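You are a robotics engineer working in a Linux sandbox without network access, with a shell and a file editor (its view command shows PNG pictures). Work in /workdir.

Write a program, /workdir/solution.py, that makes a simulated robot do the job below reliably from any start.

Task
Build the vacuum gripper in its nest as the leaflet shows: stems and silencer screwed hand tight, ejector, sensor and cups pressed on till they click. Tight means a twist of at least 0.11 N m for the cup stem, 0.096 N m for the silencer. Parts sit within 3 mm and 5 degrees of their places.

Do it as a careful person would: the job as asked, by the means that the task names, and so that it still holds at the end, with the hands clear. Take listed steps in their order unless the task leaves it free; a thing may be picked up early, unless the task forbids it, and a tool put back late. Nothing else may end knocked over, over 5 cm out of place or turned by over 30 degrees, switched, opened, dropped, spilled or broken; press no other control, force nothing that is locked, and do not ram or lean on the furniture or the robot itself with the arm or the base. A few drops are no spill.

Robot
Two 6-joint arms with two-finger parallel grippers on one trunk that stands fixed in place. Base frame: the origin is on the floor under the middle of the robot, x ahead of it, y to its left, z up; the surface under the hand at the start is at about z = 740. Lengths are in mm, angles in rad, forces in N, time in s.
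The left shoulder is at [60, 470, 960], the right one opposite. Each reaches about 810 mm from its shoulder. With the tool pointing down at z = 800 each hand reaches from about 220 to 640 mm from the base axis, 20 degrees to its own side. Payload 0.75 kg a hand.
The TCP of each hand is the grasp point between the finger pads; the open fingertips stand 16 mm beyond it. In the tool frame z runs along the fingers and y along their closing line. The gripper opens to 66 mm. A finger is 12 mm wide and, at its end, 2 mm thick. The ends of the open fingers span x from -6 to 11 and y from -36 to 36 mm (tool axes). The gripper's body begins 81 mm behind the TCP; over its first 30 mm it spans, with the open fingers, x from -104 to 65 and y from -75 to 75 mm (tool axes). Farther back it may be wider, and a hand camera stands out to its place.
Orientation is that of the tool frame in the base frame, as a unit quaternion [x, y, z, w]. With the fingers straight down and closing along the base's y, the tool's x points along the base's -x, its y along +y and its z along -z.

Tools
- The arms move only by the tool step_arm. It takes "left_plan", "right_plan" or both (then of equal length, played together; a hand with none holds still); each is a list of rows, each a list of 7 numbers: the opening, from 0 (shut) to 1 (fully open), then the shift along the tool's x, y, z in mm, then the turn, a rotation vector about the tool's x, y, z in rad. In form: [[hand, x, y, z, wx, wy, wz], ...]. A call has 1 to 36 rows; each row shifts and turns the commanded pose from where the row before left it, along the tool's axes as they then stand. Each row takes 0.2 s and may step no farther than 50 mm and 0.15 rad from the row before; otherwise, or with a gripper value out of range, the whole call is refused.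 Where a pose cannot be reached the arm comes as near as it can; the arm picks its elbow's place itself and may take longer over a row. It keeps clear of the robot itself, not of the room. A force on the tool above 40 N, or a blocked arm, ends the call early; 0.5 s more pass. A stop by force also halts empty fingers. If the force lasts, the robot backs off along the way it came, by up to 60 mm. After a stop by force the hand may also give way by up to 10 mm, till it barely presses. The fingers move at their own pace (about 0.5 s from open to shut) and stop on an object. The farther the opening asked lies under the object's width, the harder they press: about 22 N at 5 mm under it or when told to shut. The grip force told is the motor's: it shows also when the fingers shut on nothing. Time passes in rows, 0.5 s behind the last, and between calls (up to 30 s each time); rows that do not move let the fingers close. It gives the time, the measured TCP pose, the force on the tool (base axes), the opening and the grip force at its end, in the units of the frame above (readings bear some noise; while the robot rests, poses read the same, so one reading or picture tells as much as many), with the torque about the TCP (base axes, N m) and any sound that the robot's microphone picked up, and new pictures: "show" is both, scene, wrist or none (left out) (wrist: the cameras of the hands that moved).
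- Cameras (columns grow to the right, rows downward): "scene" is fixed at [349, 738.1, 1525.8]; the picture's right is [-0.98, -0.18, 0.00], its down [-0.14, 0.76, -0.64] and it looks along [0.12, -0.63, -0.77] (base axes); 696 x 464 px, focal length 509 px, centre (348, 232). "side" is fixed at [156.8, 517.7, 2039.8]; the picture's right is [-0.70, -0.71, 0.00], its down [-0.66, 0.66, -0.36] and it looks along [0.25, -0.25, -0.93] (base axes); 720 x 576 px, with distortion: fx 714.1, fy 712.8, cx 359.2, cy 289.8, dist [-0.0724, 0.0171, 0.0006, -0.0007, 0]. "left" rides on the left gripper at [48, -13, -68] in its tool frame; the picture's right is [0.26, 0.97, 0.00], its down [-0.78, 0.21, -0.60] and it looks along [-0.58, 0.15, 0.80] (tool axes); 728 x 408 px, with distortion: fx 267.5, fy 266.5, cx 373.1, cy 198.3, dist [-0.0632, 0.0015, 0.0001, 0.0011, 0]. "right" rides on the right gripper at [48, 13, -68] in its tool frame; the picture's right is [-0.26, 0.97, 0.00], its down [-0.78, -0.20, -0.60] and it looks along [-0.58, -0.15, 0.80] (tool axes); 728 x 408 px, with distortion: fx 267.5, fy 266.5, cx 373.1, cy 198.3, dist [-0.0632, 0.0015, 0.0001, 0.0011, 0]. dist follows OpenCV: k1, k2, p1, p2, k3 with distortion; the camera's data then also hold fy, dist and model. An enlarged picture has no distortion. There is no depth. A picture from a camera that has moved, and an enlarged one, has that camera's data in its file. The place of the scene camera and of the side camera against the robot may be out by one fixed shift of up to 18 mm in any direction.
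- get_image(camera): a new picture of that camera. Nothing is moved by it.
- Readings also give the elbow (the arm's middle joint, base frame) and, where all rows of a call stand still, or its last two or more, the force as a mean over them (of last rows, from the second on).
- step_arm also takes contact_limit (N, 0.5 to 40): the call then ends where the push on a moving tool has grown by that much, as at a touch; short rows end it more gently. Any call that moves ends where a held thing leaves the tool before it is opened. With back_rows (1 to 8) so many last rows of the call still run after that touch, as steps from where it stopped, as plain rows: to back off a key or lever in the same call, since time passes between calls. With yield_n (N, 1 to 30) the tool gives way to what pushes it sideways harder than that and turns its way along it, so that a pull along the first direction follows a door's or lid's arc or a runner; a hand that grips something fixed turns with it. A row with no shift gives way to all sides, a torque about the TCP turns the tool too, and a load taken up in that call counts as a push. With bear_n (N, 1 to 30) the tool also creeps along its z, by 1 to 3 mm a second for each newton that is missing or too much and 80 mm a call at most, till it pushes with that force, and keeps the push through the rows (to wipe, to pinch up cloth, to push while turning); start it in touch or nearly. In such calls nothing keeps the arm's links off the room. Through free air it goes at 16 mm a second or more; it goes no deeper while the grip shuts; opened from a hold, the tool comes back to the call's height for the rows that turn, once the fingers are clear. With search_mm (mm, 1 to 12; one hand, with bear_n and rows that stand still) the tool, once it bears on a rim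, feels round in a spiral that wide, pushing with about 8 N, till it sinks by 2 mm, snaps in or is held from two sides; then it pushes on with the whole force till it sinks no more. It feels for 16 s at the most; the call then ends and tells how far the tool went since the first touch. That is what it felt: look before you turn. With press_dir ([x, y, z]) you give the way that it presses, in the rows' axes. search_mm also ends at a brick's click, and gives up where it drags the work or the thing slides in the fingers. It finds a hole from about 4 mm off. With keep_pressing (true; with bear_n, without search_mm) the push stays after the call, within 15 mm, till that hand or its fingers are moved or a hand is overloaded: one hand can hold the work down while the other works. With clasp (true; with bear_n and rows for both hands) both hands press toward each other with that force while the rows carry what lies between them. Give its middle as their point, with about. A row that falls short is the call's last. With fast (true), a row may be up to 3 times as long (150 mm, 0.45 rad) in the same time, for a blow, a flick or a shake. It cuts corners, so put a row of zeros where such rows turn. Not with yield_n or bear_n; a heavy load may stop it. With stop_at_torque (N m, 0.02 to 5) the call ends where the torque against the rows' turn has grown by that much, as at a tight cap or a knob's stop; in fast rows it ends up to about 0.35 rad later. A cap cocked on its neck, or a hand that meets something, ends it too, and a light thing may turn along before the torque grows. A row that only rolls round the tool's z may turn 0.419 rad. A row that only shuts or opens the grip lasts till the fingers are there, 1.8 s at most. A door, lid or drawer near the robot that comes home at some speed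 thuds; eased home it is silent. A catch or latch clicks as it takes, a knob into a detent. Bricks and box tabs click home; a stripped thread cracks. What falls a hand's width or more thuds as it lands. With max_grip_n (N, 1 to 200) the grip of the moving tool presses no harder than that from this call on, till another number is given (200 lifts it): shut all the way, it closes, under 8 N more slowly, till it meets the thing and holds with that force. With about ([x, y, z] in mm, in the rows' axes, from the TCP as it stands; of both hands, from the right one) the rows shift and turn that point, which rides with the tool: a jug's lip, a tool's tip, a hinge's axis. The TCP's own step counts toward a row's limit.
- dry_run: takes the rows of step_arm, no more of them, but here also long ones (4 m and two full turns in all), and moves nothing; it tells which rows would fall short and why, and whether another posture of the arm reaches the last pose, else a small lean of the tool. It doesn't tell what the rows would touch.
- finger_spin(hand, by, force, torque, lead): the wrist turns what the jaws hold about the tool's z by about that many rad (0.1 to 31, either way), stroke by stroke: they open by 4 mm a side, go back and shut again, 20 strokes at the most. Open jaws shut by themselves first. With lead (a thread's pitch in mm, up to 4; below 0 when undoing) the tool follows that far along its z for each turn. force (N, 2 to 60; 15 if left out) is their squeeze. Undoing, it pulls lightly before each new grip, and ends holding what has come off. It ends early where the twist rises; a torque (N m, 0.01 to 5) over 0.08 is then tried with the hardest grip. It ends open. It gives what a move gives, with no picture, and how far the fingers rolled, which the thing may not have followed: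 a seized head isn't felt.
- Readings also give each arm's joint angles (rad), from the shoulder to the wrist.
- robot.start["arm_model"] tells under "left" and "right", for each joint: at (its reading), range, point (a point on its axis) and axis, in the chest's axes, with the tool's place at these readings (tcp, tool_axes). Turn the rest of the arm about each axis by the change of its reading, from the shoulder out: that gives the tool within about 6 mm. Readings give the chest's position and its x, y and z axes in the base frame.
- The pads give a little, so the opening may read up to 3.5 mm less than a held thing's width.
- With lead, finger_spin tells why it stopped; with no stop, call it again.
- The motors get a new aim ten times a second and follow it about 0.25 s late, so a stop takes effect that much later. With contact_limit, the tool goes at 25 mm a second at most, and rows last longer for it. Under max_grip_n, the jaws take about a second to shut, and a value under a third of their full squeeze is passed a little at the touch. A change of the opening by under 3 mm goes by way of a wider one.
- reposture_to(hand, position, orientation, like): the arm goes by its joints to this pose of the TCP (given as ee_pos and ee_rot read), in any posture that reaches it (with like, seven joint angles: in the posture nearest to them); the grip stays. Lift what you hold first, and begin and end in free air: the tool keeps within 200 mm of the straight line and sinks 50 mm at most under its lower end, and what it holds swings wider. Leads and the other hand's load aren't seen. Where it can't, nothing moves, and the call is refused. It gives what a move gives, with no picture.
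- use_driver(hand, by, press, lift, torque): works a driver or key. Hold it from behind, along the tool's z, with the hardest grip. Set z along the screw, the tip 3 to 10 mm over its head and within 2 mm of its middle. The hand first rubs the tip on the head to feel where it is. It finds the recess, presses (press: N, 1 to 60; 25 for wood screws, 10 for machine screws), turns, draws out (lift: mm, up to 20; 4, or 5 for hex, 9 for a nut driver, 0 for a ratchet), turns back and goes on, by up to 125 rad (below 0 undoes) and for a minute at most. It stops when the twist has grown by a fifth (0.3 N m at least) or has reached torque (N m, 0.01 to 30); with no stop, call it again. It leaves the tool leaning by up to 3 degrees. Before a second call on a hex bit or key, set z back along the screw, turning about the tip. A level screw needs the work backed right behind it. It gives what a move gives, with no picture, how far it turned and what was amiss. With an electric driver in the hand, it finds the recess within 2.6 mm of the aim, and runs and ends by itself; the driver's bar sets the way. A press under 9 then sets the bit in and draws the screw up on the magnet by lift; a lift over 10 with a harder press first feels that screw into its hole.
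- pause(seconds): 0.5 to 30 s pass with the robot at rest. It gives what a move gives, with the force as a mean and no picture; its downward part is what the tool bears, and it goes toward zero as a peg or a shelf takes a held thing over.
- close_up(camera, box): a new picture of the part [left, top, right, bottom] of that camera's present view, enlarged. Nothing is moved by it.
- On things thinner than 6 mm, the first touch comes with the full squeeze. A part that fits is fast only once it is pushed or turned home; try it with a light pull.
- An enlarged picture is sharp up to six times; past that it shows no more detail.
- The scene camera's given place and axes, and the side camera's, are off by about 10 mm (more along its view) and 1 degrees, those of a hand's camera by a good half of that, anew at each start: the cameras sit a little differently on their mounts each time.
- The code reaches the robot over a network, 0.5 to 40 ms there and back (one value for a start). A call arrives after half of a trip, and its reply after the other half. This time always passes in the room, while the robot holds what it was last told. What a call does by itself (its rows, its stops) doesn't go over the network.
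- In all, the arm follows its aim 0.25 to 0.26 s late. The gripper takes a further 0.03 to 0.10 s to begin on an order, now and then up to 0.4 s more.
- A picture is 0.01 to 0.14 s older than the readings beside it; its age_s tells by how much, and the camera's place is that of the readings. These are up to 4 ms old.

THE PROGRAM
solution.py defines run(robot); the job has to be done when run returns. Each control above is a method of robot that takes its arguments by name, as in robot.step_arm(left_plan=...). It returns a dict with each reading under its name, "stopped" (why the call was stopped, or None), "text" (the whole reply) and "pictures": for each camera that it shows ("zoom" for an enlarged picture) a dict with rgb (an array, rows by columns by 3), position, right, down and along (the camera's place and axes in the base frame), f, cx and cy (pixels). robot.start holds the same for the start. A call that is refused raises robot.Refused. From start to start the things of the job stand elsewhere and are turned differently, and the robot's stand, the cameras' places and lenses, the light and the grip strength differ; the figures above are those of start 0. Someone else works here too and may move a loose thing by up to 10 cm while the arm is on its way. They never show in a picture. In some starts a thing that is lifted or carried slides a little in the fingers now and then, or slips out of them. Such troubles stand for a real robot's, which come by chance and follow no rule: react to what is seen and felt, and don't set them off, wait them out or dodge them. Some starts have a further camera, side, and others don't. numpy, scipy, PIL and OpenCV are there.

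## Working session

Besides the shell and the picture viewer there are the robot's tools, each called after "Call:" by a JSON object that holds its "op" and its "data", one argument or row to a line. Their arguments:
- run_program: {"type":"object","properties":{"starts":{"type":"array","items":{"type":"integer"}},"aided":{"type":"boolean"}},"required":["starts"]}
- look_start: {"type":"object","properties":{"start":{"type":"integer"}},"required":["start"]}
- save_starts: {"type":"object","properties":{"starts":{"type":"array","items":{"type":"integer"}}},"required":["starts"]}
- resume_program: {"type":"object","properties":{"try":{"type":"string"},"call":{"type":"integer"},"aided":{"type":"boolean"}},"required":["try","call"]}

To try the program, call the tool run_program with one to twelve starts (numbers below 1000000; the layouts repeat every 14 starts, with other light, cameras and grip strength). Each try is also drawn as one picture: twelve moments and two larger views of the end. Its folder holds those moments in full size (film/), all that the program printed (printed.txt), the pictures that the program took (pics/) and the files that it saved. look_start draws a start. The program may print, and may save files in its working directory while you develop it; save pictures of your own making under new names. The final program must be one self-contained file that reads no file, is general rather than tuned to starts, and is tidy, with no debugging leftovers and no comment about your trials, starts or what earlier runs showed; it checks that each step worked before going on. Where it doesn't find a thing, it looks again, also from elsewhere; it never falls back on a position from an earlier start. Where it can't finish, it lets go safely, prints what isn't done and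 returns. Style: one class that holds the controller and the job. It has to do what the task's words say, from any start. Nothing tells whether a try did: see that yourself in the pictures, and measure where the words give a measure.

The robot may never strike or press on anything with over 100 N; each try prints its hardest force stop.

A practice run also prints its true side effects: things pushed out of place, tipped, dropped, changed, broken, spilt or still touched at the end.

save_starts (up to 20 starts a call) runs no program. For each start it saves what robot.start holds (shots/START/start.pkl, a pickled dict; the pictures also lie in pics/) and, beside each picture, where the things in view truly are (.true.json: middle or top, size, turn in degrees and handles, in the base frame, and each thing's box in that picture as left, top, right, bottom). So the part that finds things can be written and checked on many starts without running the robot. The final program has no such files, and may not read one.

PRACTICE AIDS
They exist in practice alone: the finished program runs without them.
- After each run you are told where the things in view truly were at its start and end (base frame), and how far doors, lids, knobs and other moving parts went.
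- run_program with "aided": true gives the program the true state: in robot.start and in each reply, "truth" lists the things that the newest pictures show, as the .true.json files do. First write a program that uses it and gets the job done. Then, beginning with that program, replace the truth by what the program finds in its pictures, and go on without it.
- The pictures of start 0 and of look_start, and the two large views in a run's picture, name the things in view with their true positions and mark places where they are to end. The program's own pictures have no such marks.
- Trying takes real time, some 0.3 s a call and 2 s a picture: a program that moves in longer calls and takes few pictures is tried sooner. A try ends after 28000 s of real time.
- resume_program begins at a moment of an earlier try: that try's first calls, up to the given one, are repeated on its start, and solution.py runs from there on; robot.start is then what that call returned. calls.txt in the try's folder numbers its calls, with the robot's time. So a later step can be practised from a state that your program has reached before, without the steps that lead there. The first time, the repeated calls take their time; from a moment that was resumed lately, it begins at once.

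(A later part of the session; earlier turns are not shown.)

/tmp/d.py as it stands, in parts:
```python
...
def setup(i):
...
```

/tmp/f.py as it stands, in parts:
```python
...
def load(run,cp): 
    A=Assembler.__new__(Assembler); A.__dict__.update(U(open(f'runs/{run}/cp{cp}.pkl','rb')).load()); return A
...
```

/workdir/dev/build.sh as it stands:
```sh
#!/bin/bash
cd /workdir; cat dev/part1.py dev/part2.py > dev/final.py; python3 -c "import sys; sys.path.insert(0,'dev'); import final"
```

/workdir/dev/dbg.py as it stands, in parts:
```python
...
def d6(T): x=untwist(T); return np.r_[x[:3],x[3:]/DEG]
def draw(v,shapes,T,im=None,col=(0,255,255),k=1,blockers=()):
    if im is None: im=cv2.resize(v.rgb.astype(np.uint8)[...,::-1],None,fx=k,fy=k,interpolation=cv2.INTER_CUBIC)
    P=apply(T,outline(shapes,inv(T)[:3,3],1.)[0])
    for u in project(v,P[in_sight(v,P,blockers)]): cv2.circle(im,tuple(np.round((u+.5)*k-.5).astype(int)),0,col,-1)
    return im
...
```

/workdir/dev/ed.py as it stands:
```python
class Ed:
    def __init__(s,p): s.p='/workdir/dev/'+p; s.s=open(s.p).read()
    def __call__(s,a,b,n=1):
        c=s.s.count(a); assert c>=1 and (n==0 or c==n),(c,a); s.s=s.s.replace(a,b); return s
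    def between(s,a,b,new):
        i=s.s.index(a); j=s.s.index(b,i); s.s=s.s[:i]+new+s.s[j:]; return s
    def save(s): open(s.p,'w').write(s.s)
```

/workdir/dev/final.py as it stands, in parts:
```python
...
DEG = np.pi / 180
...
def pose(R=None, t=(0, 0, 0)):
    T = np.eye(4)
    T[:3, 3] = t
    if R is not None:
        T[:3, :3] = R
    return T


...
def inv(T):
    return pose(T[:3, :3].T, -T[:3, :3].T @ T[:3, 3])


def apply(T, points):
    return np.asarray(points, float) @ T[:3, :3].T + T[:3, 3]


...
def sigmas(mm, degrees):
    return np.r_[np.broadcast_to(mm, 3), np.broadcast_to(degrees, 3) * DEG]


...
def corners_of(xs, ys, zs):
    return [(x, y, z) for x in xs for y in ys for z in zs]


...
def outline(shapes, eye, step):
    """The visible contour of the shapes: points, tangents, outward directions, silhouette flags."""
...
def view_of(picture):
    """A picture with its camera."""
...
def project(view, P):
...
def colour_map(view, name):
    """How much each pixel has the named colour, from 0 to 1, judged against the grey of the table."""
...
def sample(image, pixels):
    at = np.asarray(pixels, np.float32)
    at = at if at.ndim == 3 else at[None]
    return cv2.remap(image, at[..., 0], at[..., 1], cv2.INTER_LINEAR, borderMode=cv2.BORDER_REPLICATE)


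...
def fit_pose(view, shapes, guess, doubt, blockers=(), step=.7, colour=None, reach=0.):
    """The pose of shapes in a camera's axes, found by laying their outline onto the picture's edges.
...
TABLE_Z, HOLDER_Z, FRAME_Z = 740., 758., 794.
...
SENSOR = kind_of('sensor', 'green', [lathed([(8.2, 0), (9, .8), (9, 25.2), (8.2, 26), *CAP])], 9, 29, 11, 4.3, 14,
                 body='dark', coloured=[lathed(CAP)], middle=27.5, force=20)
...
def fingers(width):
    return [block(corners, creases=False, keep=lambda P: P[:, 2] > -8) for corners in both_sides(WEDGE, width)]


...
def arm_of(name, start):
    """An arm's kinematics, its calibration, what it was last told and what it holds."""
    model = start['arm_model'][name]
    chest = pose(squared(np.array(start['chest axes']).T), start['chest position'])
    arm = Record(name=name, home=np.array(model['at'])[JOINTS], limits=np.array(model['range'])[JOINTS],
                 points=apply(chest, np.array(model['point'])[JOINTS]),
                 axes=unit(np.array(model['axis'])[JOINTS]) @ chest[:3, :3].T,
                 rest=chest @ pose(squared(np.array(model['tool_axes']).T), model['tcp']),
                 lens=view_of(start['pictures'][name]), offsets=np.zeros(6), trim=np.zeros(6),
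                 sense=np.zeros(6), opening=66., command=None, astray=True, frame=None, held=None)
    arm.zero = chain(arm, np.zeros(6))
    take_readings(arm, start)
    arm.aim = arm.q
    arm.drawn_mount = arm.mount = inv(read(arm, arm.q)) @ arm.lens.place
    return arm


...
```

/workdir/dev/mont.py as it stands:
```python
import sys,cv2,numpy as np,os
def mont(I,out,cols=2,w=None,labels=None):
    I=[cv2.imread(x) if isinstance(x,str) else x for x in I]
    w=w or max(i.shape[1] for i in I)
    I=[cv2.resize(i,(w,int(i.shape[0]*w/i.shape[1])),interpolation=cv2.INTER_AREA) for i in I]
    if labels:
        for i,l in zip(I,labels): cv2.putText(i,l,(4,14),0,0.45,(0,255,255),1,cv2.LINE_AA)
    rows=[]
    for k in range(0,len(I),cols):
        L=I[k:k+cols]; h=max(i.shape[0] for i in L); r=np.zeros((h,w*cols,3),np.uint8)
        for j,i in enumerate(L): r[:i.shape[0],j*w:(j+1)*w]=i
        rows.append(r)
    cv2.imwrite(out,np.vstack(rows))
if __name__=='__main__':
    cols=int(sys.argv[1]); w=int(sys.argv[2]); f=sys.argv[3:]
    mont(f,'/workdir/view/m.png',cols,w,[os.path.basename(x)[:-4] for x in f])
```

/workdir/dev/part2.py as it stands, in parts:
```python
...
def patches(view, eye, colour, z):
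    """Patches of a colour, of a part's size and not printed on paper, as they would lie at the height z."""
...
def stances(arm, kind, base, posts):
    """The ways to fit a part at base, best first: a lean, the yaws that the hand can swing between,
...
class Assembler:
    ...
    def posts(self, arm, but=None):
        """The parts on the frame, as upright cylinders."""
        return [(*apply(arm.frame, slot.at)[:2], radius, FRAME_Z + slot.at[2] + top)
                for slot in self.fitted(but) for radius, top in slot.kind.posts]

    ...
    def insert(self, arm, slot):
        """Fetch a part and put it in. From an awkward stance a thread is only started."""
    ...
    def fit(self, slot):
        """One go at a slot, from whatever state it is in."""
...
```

View /workdir/view/m.png

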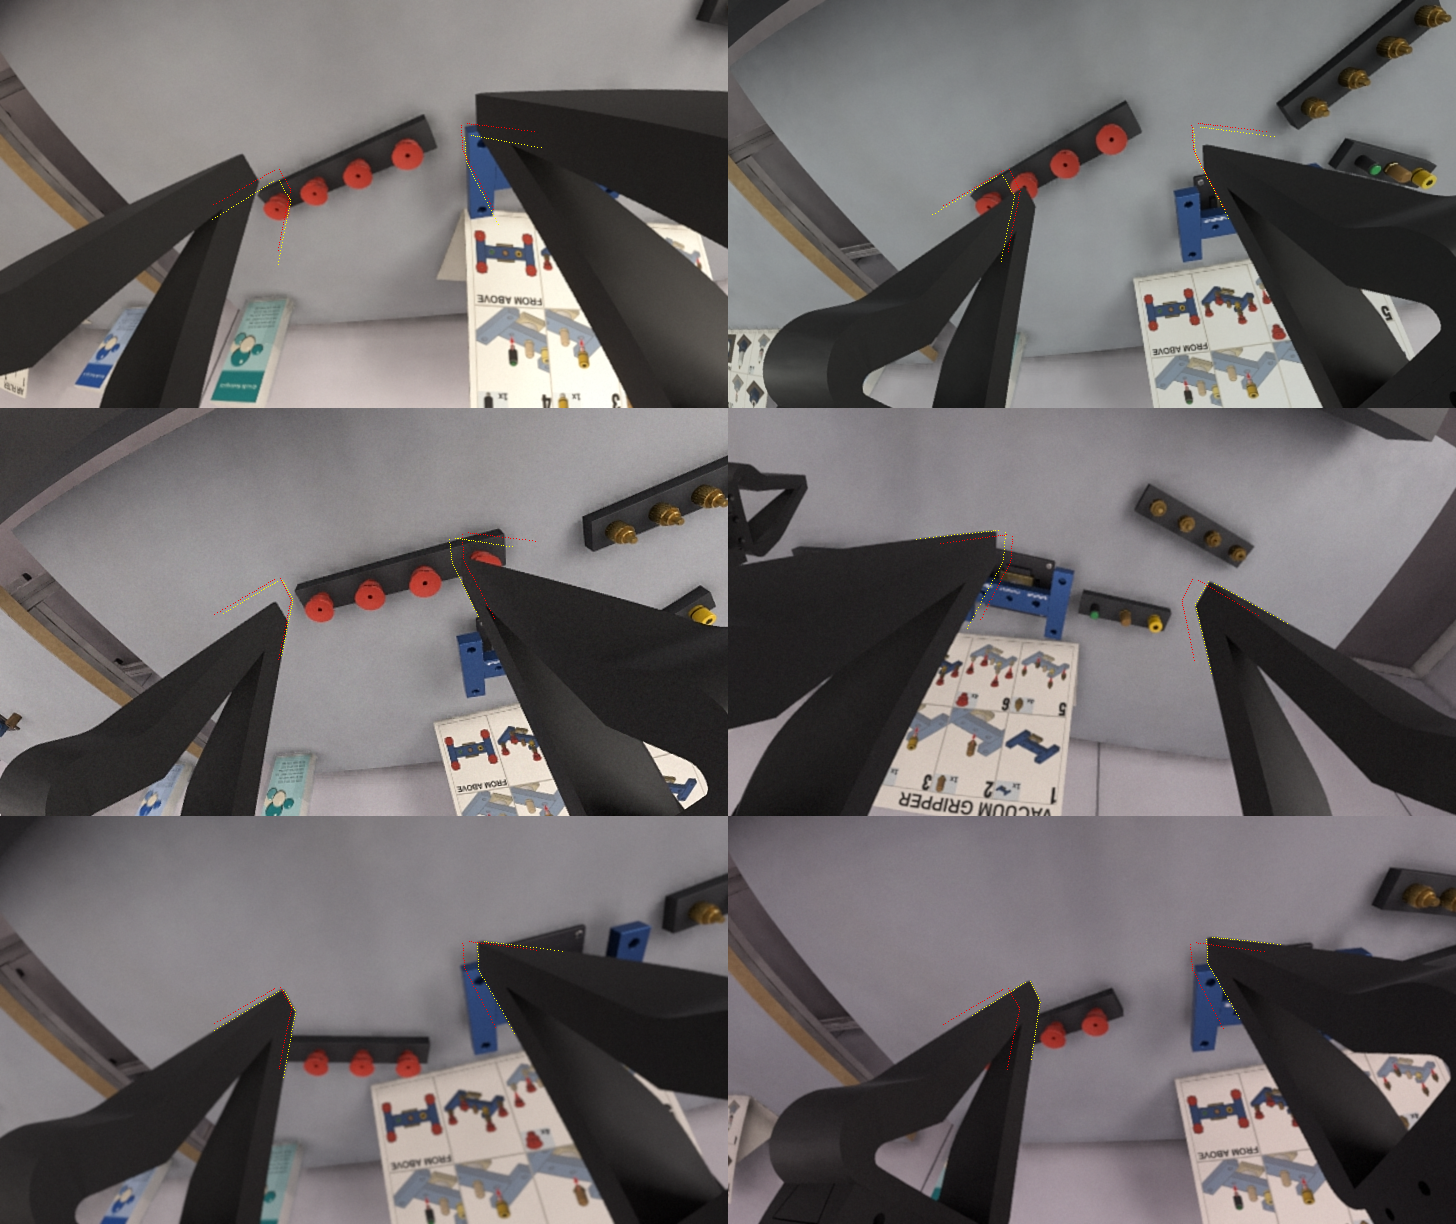

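```bash
cd /workdir; cat > /tmp/fi2.py <<'E'
import sys; sys.path.insert(0,'/workdir/dev')
from dbg import *
D=[]
for i in list(range(1000,1020))+list(range(14)):
    s=pickle.load(open(f'/workdir/shots/{i}/start.pkl','rb')); line=str(i)
    for c in('left','right'):
        v=view_of(s['pictures'][c]); a=arm_of(c,s); t=time.time()
        F=[fit_pose(v, fingers(a.width), inv(a.mount)@pose(t=d), sigmas(6, .7), (), .7, 'dark', 9) for d in [(0,0,0)]+corners_of((-8,8),(-8,8),(-6,6))]
        f=max(F,key=lambda f:f.share); d=d6(inv(f.T)@inv(a.mount)); D.append(d)
        line+=' | %.2f n%d %s %.1fs'%(f.share,sum(g.share>f.share-.05 for g in F),d[:3].round(1),time.time()-t)
    print(line)
print(np.std(D,0),abs(np.array(D)).max(0))
E
python3 /tmp/fi2.py
```

```text
1000 | 0.89 n2 [0.6 3.6 3.2] 0.2s | 0.87 n5 [ 1.9 -6.9 -5.1] 0.2s
1001 | 0.96 n3 [ 8.4  4.3 -4. ] 0.2s | 0.98 n4 [ 7.6  1.3 -3.9] 0.2s
1002 | 0.99 n4 [ 3.8  0.9 -1.1] 0.2s | 1.00 n4 [ 2.9 -0.2  5.5] 0.2s
1003 | 1.00 n5 [ 3.4  3.1 -0.1] 0.3s | 0.96 n4 [-3.5  6.1 -1.6] 0.3s
1004 | 0.96 n3 [-4.  -4.1  3.8] 0.2s | 0.97 n4 [-0.5 -1.6  3.1] 0.3s
1005 | 0.96 n4 [3.5 0.5 3.4] 0.2s | 0.99 n5 [ 1.5 -1.8 -3.1] 0.2s
1006 | 0.92 n2 [-6.2  1.2 12.8] 0.3s | 0.86 n1 [ 2.9  0.  -0.7] 0.2s
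1007 | 0.99 n3 [ 1.   4.8 -2. ] 0.2s | 0.96 n3 [-1.2  0.7  3.3] 0.3s
1008 | 0.88 n1 [ 4.9 -1.1  1.3] 0.3s | 0.59 n2 [-12.1  -2.2   6.8] 0.3s
1009 | 0.95 n5 [ 7.4 -2.4 -6.9] 0.3s | 0.81 n3 [-0.9 -3.4  4.9] 0.3s
1010 | 0.96 n3 [ 4.7 -7.   4.1] 0.3s | 0.99 n4 [ 2.5  4.6 -2.1] 0.2s
1011 | 0.95 n2 [-3.5 -2.6 -0.5] 0.2s | 0.92 n5 [-4.2  3.4 -0.8] 0.3s
1012 | 0.99 n3 [0.7 4.8 1.3] 0.2s | 0.94 n3 [-0.7 -1.1  9.8] 0.2s
1013 | 0.91 n3 [ 1.1  7.  -0.5] 0.2s | 0.91 n2 [ 5.4  5.  -6.1] 0.2s
1014 | 0.99 n5 [-1.3 -3.9 -0.4] 0.2s | 0.97 n3 [  8.5   9.  -11.3] 0.2s
1015 | 0.98 n2 [ 2.  -6.9 10.4] 0.3s | 0.92 n2 [ 8.3 -2.8  0.6] 0.3s
1016 | 0.97 n3 [12.8 -4.1 -4.6] 0.2s | 0.95 n3 [ 4.7 -3.1  0.1] 0.2s
1017 | 0.94 n3 [ 7.1 -2.3 -3.5] 0.2s | 0.92 n3 [-7.   4.8  2.3] 0.2s
1018 | 0.99 n2 [11.   3.6 -2.4] 0.2s | 0.95 n3 [5.9 2.5 6. ] 0.2s
1019 | 0.95 n2 [ 0.1  3.1 -7.9] 0.3s | 0.97 n6 [1.6 0.1 2.6] 0.2s
0 | 0.89 n3 [ 7.6  5.1 -5.6] 0.2s | 0.90 n3 [-0.3 -2.8  1.4] 0.2s
1 | 0.98 n4 [-3.3 -3.2 -2.8] 0.2s | 0.90 n4 [ 1.5 -6.8  6. ] 0.3s
2 | 0.90 n1 [-3.2  2.3  5.9] 0.3s | 1.00 n5 [ 7.5  3.9 -9. ] 0.4s
3 | 0.97 n4 [-0.8  5.3  2.4] 0.4s | 1.00 n3 [-8.9 -4.3  2.3] 0.4s
4 | 0.99 n6 [-0.1  2.8 -1.5] 0.4s | 0.92 n4 [ 0.9 -7.  -5.2] 0.4s
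5 | 0.92 n2 [ 8.4 -0.9 -2.8] 0.4s | 0.97 n1 [-7.5 -7.  14.7] 0.4s
6 | 0.98 n5 [ 4.3  3.3 -1.4] 0.4s | 0.94 n4 [-5.3 -2.6  3.3] 0.3s
7 | 0.94 n3 [-0.   2.4  6.9] 0.3s | 0.91 n4 [-1.3  3.4  0.2] 0.3s
8 | 0.98 n5 [ 3.1  1.  -4.2] 0.3s | 0.88 n2 [-3.5  3.6  4.5] 0.3s
9 | 0.98 n4 [ 8.8  3.  -6.7] 0.3s | 0.91 n3 [-1.7 -2.8 -1.3] 0.3s
10 | 0.98 n1 [-6.3  3.8 16.9] 0.3s | 1.00 n5 [-4.3  1.3 -2.3] 0.3s
11 | 1.00 n5 [ 3.1 -0.6 -2. ] 0.2s | 0.77 n3 [ 0.1 -4.9  1.9] 0.2s
12 | 0.89 n3 [-2.  -0.2 -0.9] 0.3s | 0.96 n5 [ 0.2  3.1 -0.9] 0.3s
13 | 1.00 n4 [-7.  -3.6  2.4] 0.3s | 0.95 n1 [-15.4  -2.3   4.8] 0.2s
[5.39 3.87 5.27 0.23 0.24 0.31] [15.43  9.02 16.9   0.52  0.69  0.92]
```

```bash
cd /workdir; cat > /tmp/fi.py <<'E'
import sys; sys.path.insert(0,'/workdir/dev')
from dbg import *
ims=[]
for i,c in((1008,'right'),(1008,'left'),(10,'left'),(13,'right')):
    s=pickle.load(open(f'/workdir/shots/{i}/start.pkl','rb')); v=view_of(s['pictures'][c]); a=arm_of(c,s); g=(-10,0,10)
    F=[fit_pose(v, fingers(a.width), inv(a.mount)@pose(t=d), sigmas(6, .7), (), .7, 'dark', 7) for d in corners_of(g,g,g)]
    f=max(F,key=lambda f:f.share)
    im=draw(v,fingers(a.width),inv(a.mount),col=(0,0,255)); ims.append(draw(v,fingers(a.width),f.T,im))
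    print(i,c,f.share,sum(g.share>f.share-.05 for g in F),d6(inv(f.T)@inv(a.mount)),a.width)
cv2.imwrite('/workdir/view/m.png',np.vstack([np.hstack(ims[k:k+2]) for k in range(0,4,2)]))
E
python3 /tmp/fi.py
```

```text
1008 right 1.0 1 [-14.64  -0.3   15.85   0.1    0.3   -0.08] 65.9
1008 left 0.8791208791208791 5 [ 4.91 -1.13  1.32  0.15  0.28 -0.16] 65.9
10 left 0.978021978021978 3 [-6.25  3.8  16.91  0.27 -0.21 -0.38] 65.9
13 right 0.9395604395604396 1 [-15.43  -2.3    4.81   0.15  -0.24   0.02] 65.9
```

```bash
cd /workdir/dev; python3 - <<'E'
from ed import Ed
e=Ed('part2.py')
e("def fit_resting(view",'''def find_fingers(view, arm):
    """The tool's pose in the camera's axes: the camera is shifted about till the fingers' outline is dark inside."""
    shapes, drawn, steps = fingers(arm.width), inv(arm.drawn_mount), np.arange(-24, 25, 2.)
    P, _, out, rim = outline(shapes, arm.drawn_mount[:3, 3], 2.)
    shifts, dark = np.array(corners_of(steps, steps, steps)), colour_map(view, 'dark')
    inside, outside = [sample(dark, project(view, apply(drawn, (P + mm * out)[rim] + shifts[:, None])))
                       for mm in (-1.3, 1.3)]
    guesses = [drawn @ pose(t=shift) for shift in shifts[np.argsort((outside - inside).mean(1))[:5]]]
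    fits = [fit_pose(view, shapes, T, sigmas(6, .7), (), .7, 'dark', 3) for T in guesses]
    return max(fits, key=lambda fit: fit.share)


def fit_resting(view''')
e.save()
E
bash build.sh; cat > /tmp/fi2.py <<'E'
import sys; sys.path.insert(0,'/workdir/dev')
from dbg import *
D=[]
for i in list(range(1000,1020))+list(range(14)):
    s=pickle.load(open(f'/workdir/shots/{i}/start.pkl','rb')); line=str(i)
    for c in('left','right'):
        v=view_of(s['pictures'][c]); a=arm_of(c,s); t=time.time()
        f=find_fingers(v,a); d=d6(inv(f.T)@inv(a.mount)); D.append(d)
        line+=' | %.2f %s %.1fs'%(f.share,d[:3].round(1),time.time()-t)
    print(line)
E
python3 /tmp/fi2.py
```

```text
1000 | 0.90 [0.6 3.6 3.2] 0.5s | 0.87 [ 1.9 -6.9 -5.1] 0.4s
1001 | 0.96 [ 8.4  4.3 -4. ] 0.3s | 0.98 [ 7.6  1.3 -3.9] 0.3s
1002 | 0.99 [ 3.8  0.9 -1.1] 0.3s | 1.00 [ 2.9 -0.1  5.5] 0.3s
1003 | 1.00 [ 3.4  3.1 -0.1] 0.3s | 0.95 [-3.5  6.1 -1.6] 0.3s
1004 | 0.96 [-4.1 -4.1  3.8] 0.3s | 0.97 [-0.5 -1.6  3.1] 0.3s
1005 | 0.96 [3.5 0.5 3.4] 0.3s | 0.99 [ 1.5 -1.8 -3.1] 0.3s
1006 | 0.93 [-6.2  1.2 12.8] 0.3s | 0.86 [ 2.9  0.  -0.7] 0.4s
1007 | 0.99 [ 1.   4.8 -2. ] 0.4s | 0.96 [-1.2  0.7  3.3] 0.4s
1008 | 0.88 [ 4.9 -1.1  1.3] 0.4s | 1.00 [-14.6  -0.3  15.9] 0.4s
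1009 | 0.94 [ 7.5 -2.4 -6.9] 0.4s | 0.81 [-0.9 -3.4  4.9] 0.4s
1010 | 0.96 [ 4.7 -7.   4.1] 0.4s | 0.99 [ 2.5  4.6 -2.1] 0.4s
1011 | 0.95 [-3.5 -2.6 -0.5] 0.4s | 0.92 [-4.2  3.4 -0.8] 0.4s
1012 | 0.99 [0.7 4.8 1.3] 0.4s | 0.94 [-0.7 -1.1  9.8] 0.4s
1013 | 0.91 [ 1.1  7.  -0.5] 0.4s | 0.91 [ 5.4  5.  -6.1] 0.4s
1014 | 0.99 [-1.3 -3.9 -0.4] 0.4s | 0.97 [  8.5   9.  -11.3] 0.4s
1015 | 0.98 [ 2.  -6.9 10.4] 0.4s | 0.92 [ 8.3 -2.8  0.6] 0.4s
1016 | 0.97 [12.8 -4.1 -4.7] 0.3s | 0.95 [ 4.7 -3.1  0.1] 0.3s
1017 | 0.94 [ 7.1 -2.3 -3.6] 0.3s | 0.92 [-7.   4.8  2.3] 0.3s
1018 | 0.99 [11.   3.6 -2.4] 0.3s | 0.95 [5.9 2.5 6. ] 0.3s
1019 | 0.95 [ 0.1  3.1 -7.9] 0.3s | 0.97 [1.6 0.1 2.6] 0.3s
0 | 0.89 [ 7.6  5.1 -5.7] 0.4s | 0.90 [-0.3 -2.8  1.4] 0.4s
1 | 0.98 [-3.3 -3.2 -2.7] 0.4s | 0.90 [ 1.5 -6.8  6. ] 0.4s
2 | 0.90 [-3.2  2.3  5.9] 0.4s | 1.00 [ 7.5  3.9 -9. ] 0.4s
3 | 0.97 [-0.8  5.3  2.4] 0.4s | 1.00 [-8.9 -4.3  2.3] 0.4s
4 | 0.99 [-0.1  2.8 -1.5] 0.4s | 0.92 [ 0.9 -7.  -5.2] 0.4s
5 | 0.92 [ 8.4 -1.  -2.8] 0.3s | 0.97 [-7.5 -7.  14.7] 0.4s
6 | 0.98 [ 4.3  3.3 -1.4] 0.4s | 0.94 [-5.3 -2.6  3.3] 0.4s
7 | 0.94 [-0.   2.4  7. ] 0.4s | 0.91 [-1.3  3.4  0.2] 0.3s
8 | 0.98 [ 3.1  1.  -4.2] 0.3s | 0.88 [-3.6  3.6  4.5] 0.3s
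9 | 0.98 [ 8.8  3.  -6.7] 0.3s | 0.91 [-1.7 -2.8 -1.3] 0.3s
10 | 0.98 [-6.3  3.8 16.9] 0.4s | 1.00 [-4.3  1.3 -2.3] 0.3s
11 | 1.00 [ 3.1 -0.6 -2. ] 0.3s | 0.77 [ 0.1 -4.9  1.9] 0.4s
12 | 0.89 [-2.  -0.2 -0.9] 0.4s | 0.96 [ 0.2  3.1 -0.9] 0.4s
13 | 1.00 [-7.  -3.6  2.4] 0.4s | 0.94 [-15.4  -2.3   4.8] 0.4s
```

```bash
cd /workdir/dev; python3 - <<'E'
from ed import Ed
e=Ed('part2.py')
e("        fit = fit_pose(view, fingers(arm.width), inv(arm.mount), sigmas(6, .7), (), .7, 'dark', 14)\n","        fit = find_fingers(view, arm)\n")
e.save()
E
bash build.sh; cat > /tmp/d2.py <<'E'
from d import *
rng=np.random.default_rng(0)
for i in (0,4,7,11,1001,1015,1004,1019):
  for off in ((0,0,0),(13,0,12),(-13,0,12),(5,10,15),(5,-10,15),(13,0,-12)):
    A,s,T,c=setup(i); a=A.left; a.mount=pose(t=off)@a.mount; a.offsets=np.r_[0,0,0,rng.normal(size=3)*2.5*DEG]; line=''
    for sl in A.slots:
        if sl.kind is SENSOR or sl is A.slots[0] or sl.at[1]<0:
            W=stances(a,sl.kind,apply(a.frame,sl.at),A.posts(a,sl))
            line+=' %s:'%sl.kind.name[:3]+('%d/%d(%d)'%(round(W[0].lean/DEG),round((W[0].high-W[0].low)/DEG),len(W)) if W else 'NONE')
        sl.filled=True
    print(i,off,line,flush=True)
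E
cd /tmp; time python3 d2.py
```

```text
0 (0, 0, 0)  sil:0/200(17) sen:10/100(20) ste:30/104(5) ste:5/200(14) cup:30/104(11) cup:20/200(12)
0 (13, 0, 12)  sil:0/200(17) sen:10/100(18) ste:25/88(5) ste:5/200(13) cup:30/104(11) cup:20/200(12)
0 (-13, 0, 12)  sil:0/200(17) sen:10/72(20) ste:30/104(6) ste:5/200(14) cup:30/104(11) cup:20/200(13)
0 (5, 10, 15)  sil:0/200(17) sen:10/100(18) ste:25/88(6) ste:5/200(13) cup:30/104(11) cup:20/200(12)
0 (5, -10, 15)  sil:0/200(17) sen:10/72(18) ste:25/88(5) ste:5/200(14) cup:30/104(10) cup:20/200(12)
0 (13, 0, -12)  sil:0/200(17) sen:10/100(22) ste:30/104(5) ste:5/200(15) cup:30/104(11) cup:20/200(12)
4 (0, 0, 0)  sil:15/152(16) sen:25/44(16) ste:40/64(3) ste:15/136(12) cup:45/80(8) cup:20/136(12)
4 (13, 0, 12)  sil:15/152(15) sen:25/44(14) ste:40/48(3) ste:15/136(12) cup:45/80(4) cup:20/136(12)
4 (-13, 0, 12)  sil:15/152(15) sen:25/44(16) ste:40/64(3) ste:15/136(11) cup:45/80(8) cup:20/136(12)
4 (5, 10, 15)  sil:15/152(15) sen:25/44(14) ste:35/40(3) ste:15/136(12) cup:45/80(6) cup:20/136(12)
4 (5, -10, 15)  sil:15/152(15) sen:25/44(14) ste:40/56(3) ste:15/136(12) cup:45/80(6) cup:20/136(12)
4 (13, 0, -12)  sil:15/152(15) sen:25/44(18) ste:40/64(3) ste:15/136(11) cup:45/80(8) cup:20/136(12)
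7 (0, 0, 0)  sil:25/112(13) sen:35/28(10) ste:45/28(2) ste:25/96(10) cup:45/40(5) cup:30/104(11)
7 (13, 0, 12)  sil:25/112(13) sen:35/28(9) ste:45/28(2) ste:25/96(9) cup:50/32(2) cup:30/104(11)
7 (-13, 0, 12)  sil:25/112(13) sen:35/28(10) ste:45/28(1) ste:25/96(10) cup:45/40(3) cup:30/104(11)
7 (5, 10, 15)  sil:25/112(13) sen:35/28(9) ste:45/20(2) ste:25/96(10) cup:45/40(3) cup:30/104(12)
7 (5, -10, 15)  sil:25/112(13) sen:35/28(9) ste:45/28(2) ste:25/96(10) cup:45/40(2) cup:30/104(11)
7 (13, 0, -12)  sil:25/112(13) sen:35/28(10) ste:45/28(2) ste:25/96(10) cup:45/40(5) cup:30/104(11)
11 (0, 0, 0)  sil:0/200(18) sen:5/200(20) ste:20/128(7) ste:0/200(15) cup:20/120(12) cup:20/200(13)
11 (13, 0, 12)  sil:0/200(17) sen:5/200(18) ste:20/128(8) ste:0/200(15) cup:20/120(11) cup:20/200(13)
11 (-13, 0, 12)  sil:0/200(17) sen:5/200(20) ste:20/128(8) ste:0/200(17) cup:20/120(11) cup:20/200(13)
11 (5, 10, 15)  sil:0/200(18) sen:5/200(18) ste:20/128(8) ste:0/200(15) cup:20/120(12) cup:20/200(13)
11 (5, -10, 15)  sil:0/200(18) sen:5/200(18) ste:20/128(8) ste:0/200(14) cup:20/120(11) cup:20/200(13)
11 (13, 0, -12)  sil:0/200(18) sen:5/200(22) ste:20/128(8) ste:0/200(17) cup:20/120(12) cup:20/200(13)
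1001 (0, 0, 0)  sil:25/112(13) sen:35/28(10) ste:45/28(2) ste:25/96(10) cup:50/56(4) cup:30/104(11)
1001 (13, 0, 12)  sil:25/112(13) sen:35/28(9) ste:45/28(2) ste:25/96(10) cup:50/32(2) cup:30/104(11)
1001 (-13, 0, 12)  sil:25/112(13) sen:35/28(10) ste:40/16(2) ste:25/96(9) cup:45/40(1) cup:30/104(12)
1001 (5, 10, 15)  sil:25/112(13) sen:35/28(9) ste:45/20(2) ste:25/96(10) cup:50/24(3) cup:30/104(11)
1001 (5, -10, 15)  sil:25/112(13) sen:35/28(9) ste:45/28(2) ste:25/96(10) cup:45/40(3) cup:30/104(11)
1001 (13, 0, -12)  sil:25/112(13) sen:35/28(10) ste:45/28(2) ste:25/96(9) cup:50/56(4) cup:30/104(11)
1015 (0, 0, 0)  sil:25/112(13) sen:35/28(10) ste:45/28(2) ste:25/96(10) cup:45/40(1) cup:30/104(12)
1015 (13, 0, 12)  sil:25/112(13) sen:35/28(9) ste:45/28(2) ste:25/96(10) cup:45/40(1) cup:30/104(11)
1015 (-13, 0, 12)  sil:25/112(13) sen:35/28(10) ste:45/16(1) ste:25/96(10) cup:50/56(4) cup:30/104(11)
1015 (5, 10, 15)  sil:25/112(13) sen:35/28(9) ste:45/20(2) ste:25/96(10) cup:45/40(3) cup:30/104(11)
1015 (5, -10, 15)  sil:25/112(13) sen:35/28(10) ste:45/28(2) ste:25/96(9) cup:50/56(2) cup:30/104(11)
1015 (13, 0, -12)  sil:25/112(13) sen:35/28(10) ste:45/28(2) ste:25/96(10) cup:50/56(4) cup:30/104(11)
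1004 (0, 0, 0)  sil:15/148(16) sen:25/44(16) ste:35/56(3) ste:15/136(11) cup:45/80(8) cup:20/136(12)
1004 (13, 0, 12)  sil:15/148(15) sen:25/44(14) ste:40/48(3) ste:15/136(11) cup:45/80(4) cup:20/136(12)
1004 (-13, 0, 12)  sil:15/148(15) sen:25/44(16) ste:35/56(4) ste:15/136(12) cup:45/80(8) cup:20/136(12)
1004 (5, 10, 15)  sil:15/148(16) sen:25/44(14) ste:35/40(3) ste:15/136(12) cup:45/80(5) cup:20/136(12)
1004 (5, -10, 15)  sil:15/148(16) sen:25/44(14) ste:40/56(3) ste:15/136(12) cup:45/80(5) cup:20/136(12)
1004 (13, 0, -12)  sil:15/148(15) sen:25/44(18) ste:40/64(3) ste:15/136(12) cup:45/80(8) cup:20/136(12)
1019 (0, 0, 0)  sil:0/200(18) sen:5/200(20) ste:20/128(7) ste:0/200(15) cup:20/120(12) cup:20/200(13)
1019 (13, 0, 12)  sil:0/200(17) sen:5/200(18) ste:20/128(8) ste:0/200(15) cup:20/120(11) cup:20/200(13)
1019 (-13, 0, 12)  sil:0/200(18) sen:5/200(20) ste:20/128(7) ste:0/200(15) cup:20/120(12) cup:20/200(13)
1019 (5, 10, 15)  sil:0/200(18) sen:5/200(18) ste:20/128(7) ste:0/200(13) cup:20/120(12) cup:20/200(13)
1019 (5, -10, 15)  sil:0/200(18) sen:5/200(18) ste:20/128(8) ste:0/200(14) cup:20/120(11) cup:20/200(13)
1019 (13, 0, -12)  sil:0/200(18) sen:5/200(22) ste:20/128(8) ste:0/200(16) cup:20/120(12) cup:20/200(13)
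real	1m40.251s
user	1m32.893s
sys	0m0.248s
```

```bash
cd /workdir; python3 -c "import black" 2>&1 | tail -1; python3 -c "import pyflakes" 2>&1 | tail -1; cat > /tmp/bl.py <<'E'
import sys; sys.path.insert(0,'/workdir/dev')
from dbg import *
for i in list(range(1000,1020))+list(range(14)):
    s=pickle.load(open(f'/workdir/shots/{i}/start.pkl','rb')); v=view_of(s['pictures']['scene'])
    P=sorted(patches(v,v.place,'blue',FRAME_Z-5),key=lambda p:-p.area)
    print(i,i%14,[(p.at[:2].round().tolist(),int(p.area)) for p in P], np.round(s['chest position']), v.place[:3,3].round())
E
python3 /tmp/bl.py; grep -n "self.left\|self.right\|left\b" dev/part2.py | wc -l
```

```text
ModuleNotFoundError: No module named 'black'
ModuleNotFoundError: No module named 'pyflakes'
1000 6 [([952.0, -517.0], 3776), ([517.0, 258.0], 2866), ([945.0, -963.0], 2729)] [ -0.   0. 960.] [-104.  786. 1738.]
1001 7 [([995.0, -1087.0], 2683), ([998.0, -623.0], 2663)] [  0.   0. 960.] [ -26. 1086. 2016.]
1002 8 [([575.0, 196.0], 5524), ([1001.0, -704.0], 3676), ([988.0, -1208.0], 3148)] [ -0.   0. 960.] [  85. 1056. 1591.]
1003 9 [([534.0, 71.0], 5544), ([929.0, -385.0], 4195)] [  0.  -0. 960.] [-177. -597. 2213.]
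1004 10 [([573.0, 173.0], 10460), ([1045.0, -1166.0], 3291), ([1049.0, -674.0], 3137)] [ -0.  -0. 960.] [-156. 1319. 1732.]
1005 11 [([551.0, 162.0], 10963)] [ -0.   0. 960.] [ 811. -331. 1560.]
1006 12 [([543.0, 142.0], 11817)] [  0.  -0. 960.] [ 752. -371. 1529.]
1007 13 [([510.0, 106.0], 5050)] [ -0.  -0. 960.] [ 140. -345. 1603.]
1008 0 [([524.0, 159.0], 10873)] [ -0.   0. 960.] [ 456.  765. 1502.]
1009 1 [] [ -0.  -0. 960.] [  24. -316. 1573.]
1010 2 [] [ -0.   0. 960.] [-142. -460. 1846.]
1011 3 [([534.0, 132.0], 10931), ([969.0, -876.0], 3185)] [ -0.  -0. 960.] [ 378.  838. 1379.]
1012 4 [([521.0, 197.0], 5050), ([522.0, 58.0], 3582)] [ -0.   0. 960.] [-132. -225. 1872.]
1013 5 [([519.0, 150.0], 9989)] [ -0.   0. 960.] [ 724.  817. 1328.]
1014 6 [([522.0, 174.0], 9686)] [ -0.   0. 960.] [ 189.  778. 1342.]
1015 7 [([577.0, 121.0], 10379), ([1075.0, -827.0], 3628)] [  0.  -0. 960.] [ 288.  742. 1345.]
1016 8 [([596.0, 160.0], 10665)] [  0.   0. 960.] [ 493.  825. 1437.]
1017 9 [([513.0, 221.0], 4551), ([902.0, -564.0], 3413)] [  0.  -0. 960.] [  21.  808. 1778.]
1018 10 [([570.0, 112.0], 10235)] [ -0.  -0. 960.] [ 282. -704. 1665.]
1019 11 [([517.0, 156.0], 9856)] [  0.   0. 960.] [ 561. -566. 1437.]
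0 0 [([514.0, 161.0], 10686)] [  0.  -0. 960.] [ 349.  738. 1526.]
1 1 [([918.0, -503.0], 3505), ([499.0, 108.0], 3250)] [ -0.  -0. 960.] [ -69.  829. 1799.]
2 2 [([519.0, 154.0], 10639)] [  0.   0. 960.] [ 203. -590. 1393.]
3 3 [([507.0, 111.0], 10186), ([966.0, -361.0], 5130)] [  0.  -0. 960.] [ -39. -609. 1611.]
4 4 [([581.0, 154.0], 12145)] [  0.  -0. 960.] [ 438.  652. 1597.]
5 5 [([505.0, 115.0], 5411)] [  0.  -0. 960.] [ -22. -418. 1848.]
6 6 [([492.0, 215.0], 3544), ([903.0, -573.0], 3223)] [ -0.   0. 960.] [  54.  799. 1813.]
7 7 [([574.0, 130.0], 10714), ([1000.0, -658.0], 3319)] [  0.   0. 960.] [  88.  897. 1659.]
8 8 [([550.0, 142.0], 9959)] [  0.  -0. 960.] [ 425.  839. 1409.]
9 9 [([513.0, 188.0], 5258)] [  0.   0. 960.] [ -68.  723. 1799.]
10 10 [([1081.0, -565.0], 3878), ([591.0, 246.0], 3004)] [  0.   0. 960.] [-130.  684. 1750.]
11 11 [([537.0, 186.0], 11026), ([911.0, -324.0], 3648)] [ -0.   0. 960.] [ -12. -701. 2280.]
12 12 [([542.0, 163.0], 12017)] [ -0.  -0. 960.] [ 762.  809. 1852.]
13 13 [([919.0, -394.0], 5144), ([525.0, 29.0], 4620)] [  0.   0. 960.] [-235. -846. 2041.]
44
```

```bash
cd /workdir/dev; grep -n "self.left\|self.right\|left\b" part2.py | cut -c1-170
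```

```text
191:    PARKS = dict(left=(300, 540, 960), right=(330, -260, 960))
198:        self.left, self.right = arm_of('left', robot.start), arm_of('right', robot.start)
213:            take_readings(self.left, reply)
214:            take_readings(self.right, reply)
228:        if arm.held and (arm.width < arm.held.kind.radius or 'left the tool' in str(trouble)):
229:            trouble = f'the {arm.held.kind.name} has left the fingers'
247:            for left in range(int(max(np.linalg.norm(way[:3]) / 49.5, np.linalg.norm(way[3:]) / .149) / stride) + 1, 0, -1):
248:                row = untwist(inv(arm.command) @ goal) / left
266:        """Go a little way from where the arm is to these joint readings; joints with no way to go are left slack."""
318:        return self.right if arm is self.left else self.left
452:        self.park(self.right)
453:        self.park(self.left)
454:        views = self.calibrate(self.left, (540, 150))
458:        self.left.frame = self.left.frame @ senses[np.argmax(counts)]
459:        self.calibrate(self.right, self.left.frame[:2, 3])
460:        if self.right.frame[:3, 0] @ self.left.frame[:3, 0] < 0:
461:            self.right.frame = self.right.frame @ senses[1]
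462:        corners = sorted(CORNERS, key=lambda xy: -flat(apply(self.left.frame, (*xy, 0)) - self.left.points[1]))
475:                if patch.at[0] > 200 and min(flat(patch.at - arm.points[1]) for arm in (self.left, self.right)) < 720
482:        self.park(self.right)
483:        self.park(self.left)
485:        shown = [patch for patch in self.loose(view, view.place, self.left.frame) if likeness(kind, patch)]
486:        shown.sort(key=lambda patch: (-likeness(kind, patch), abs(flat(patch.at - self.left.frame[:3, 3]) - 230)))
577:        """Put a part on a bare spot: a cup upright where the left hand can take it at the first of these leans, else
578:        lying so that the left hand can raise it. Tells whether that could be done."""
591:        headings = sorted(HEADINGS, key=lambda heading: np.cos(heading - bearing(self.left, self.BETWEEN)))
598:                    if goal is not None and grasp(self.left, kind, rest, side_hold(kind, then), posts) is not None:
606:        """Get a part for a slot into the left hand."""
607:        kind, left = slot.kind, self.left
609:        seen, skipped = [], dict(left=[], right=[])
611:            looks = [(left if place[1] > -20 else self.right, place)] * all(flat(place - point) > 50 for point in seen)
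621:                rest = part.rest if arm is left else shifted(left.frame @ inv(arm.frame) @ part.rest, (10, -15, 0))
622:                goals = (grasp(left, kind, rest, side_hold(kind, lean), part.posts) for lean in leans)
624:                if goal is not None and arm is left:
625:                    return self.take(left, part, goal)
626:                if goal is not None and not skipped['left'] or self.put_aside(arm, part, leans):
627:                    looks.append((left, self.clue))
647:        self.park(self.right)
741:        self.park(self.right)
747:        arm = self.left
758:                self.right.frame, arm.frame = frame @ inv(arm.frame) @ self.right.frame, frame
768:        arm, kind, again = self.left, slot.kind, slot.ways is not None
791:        for arm in (self.left, self.right):
819:        for arm in (self.left, self.right):
```

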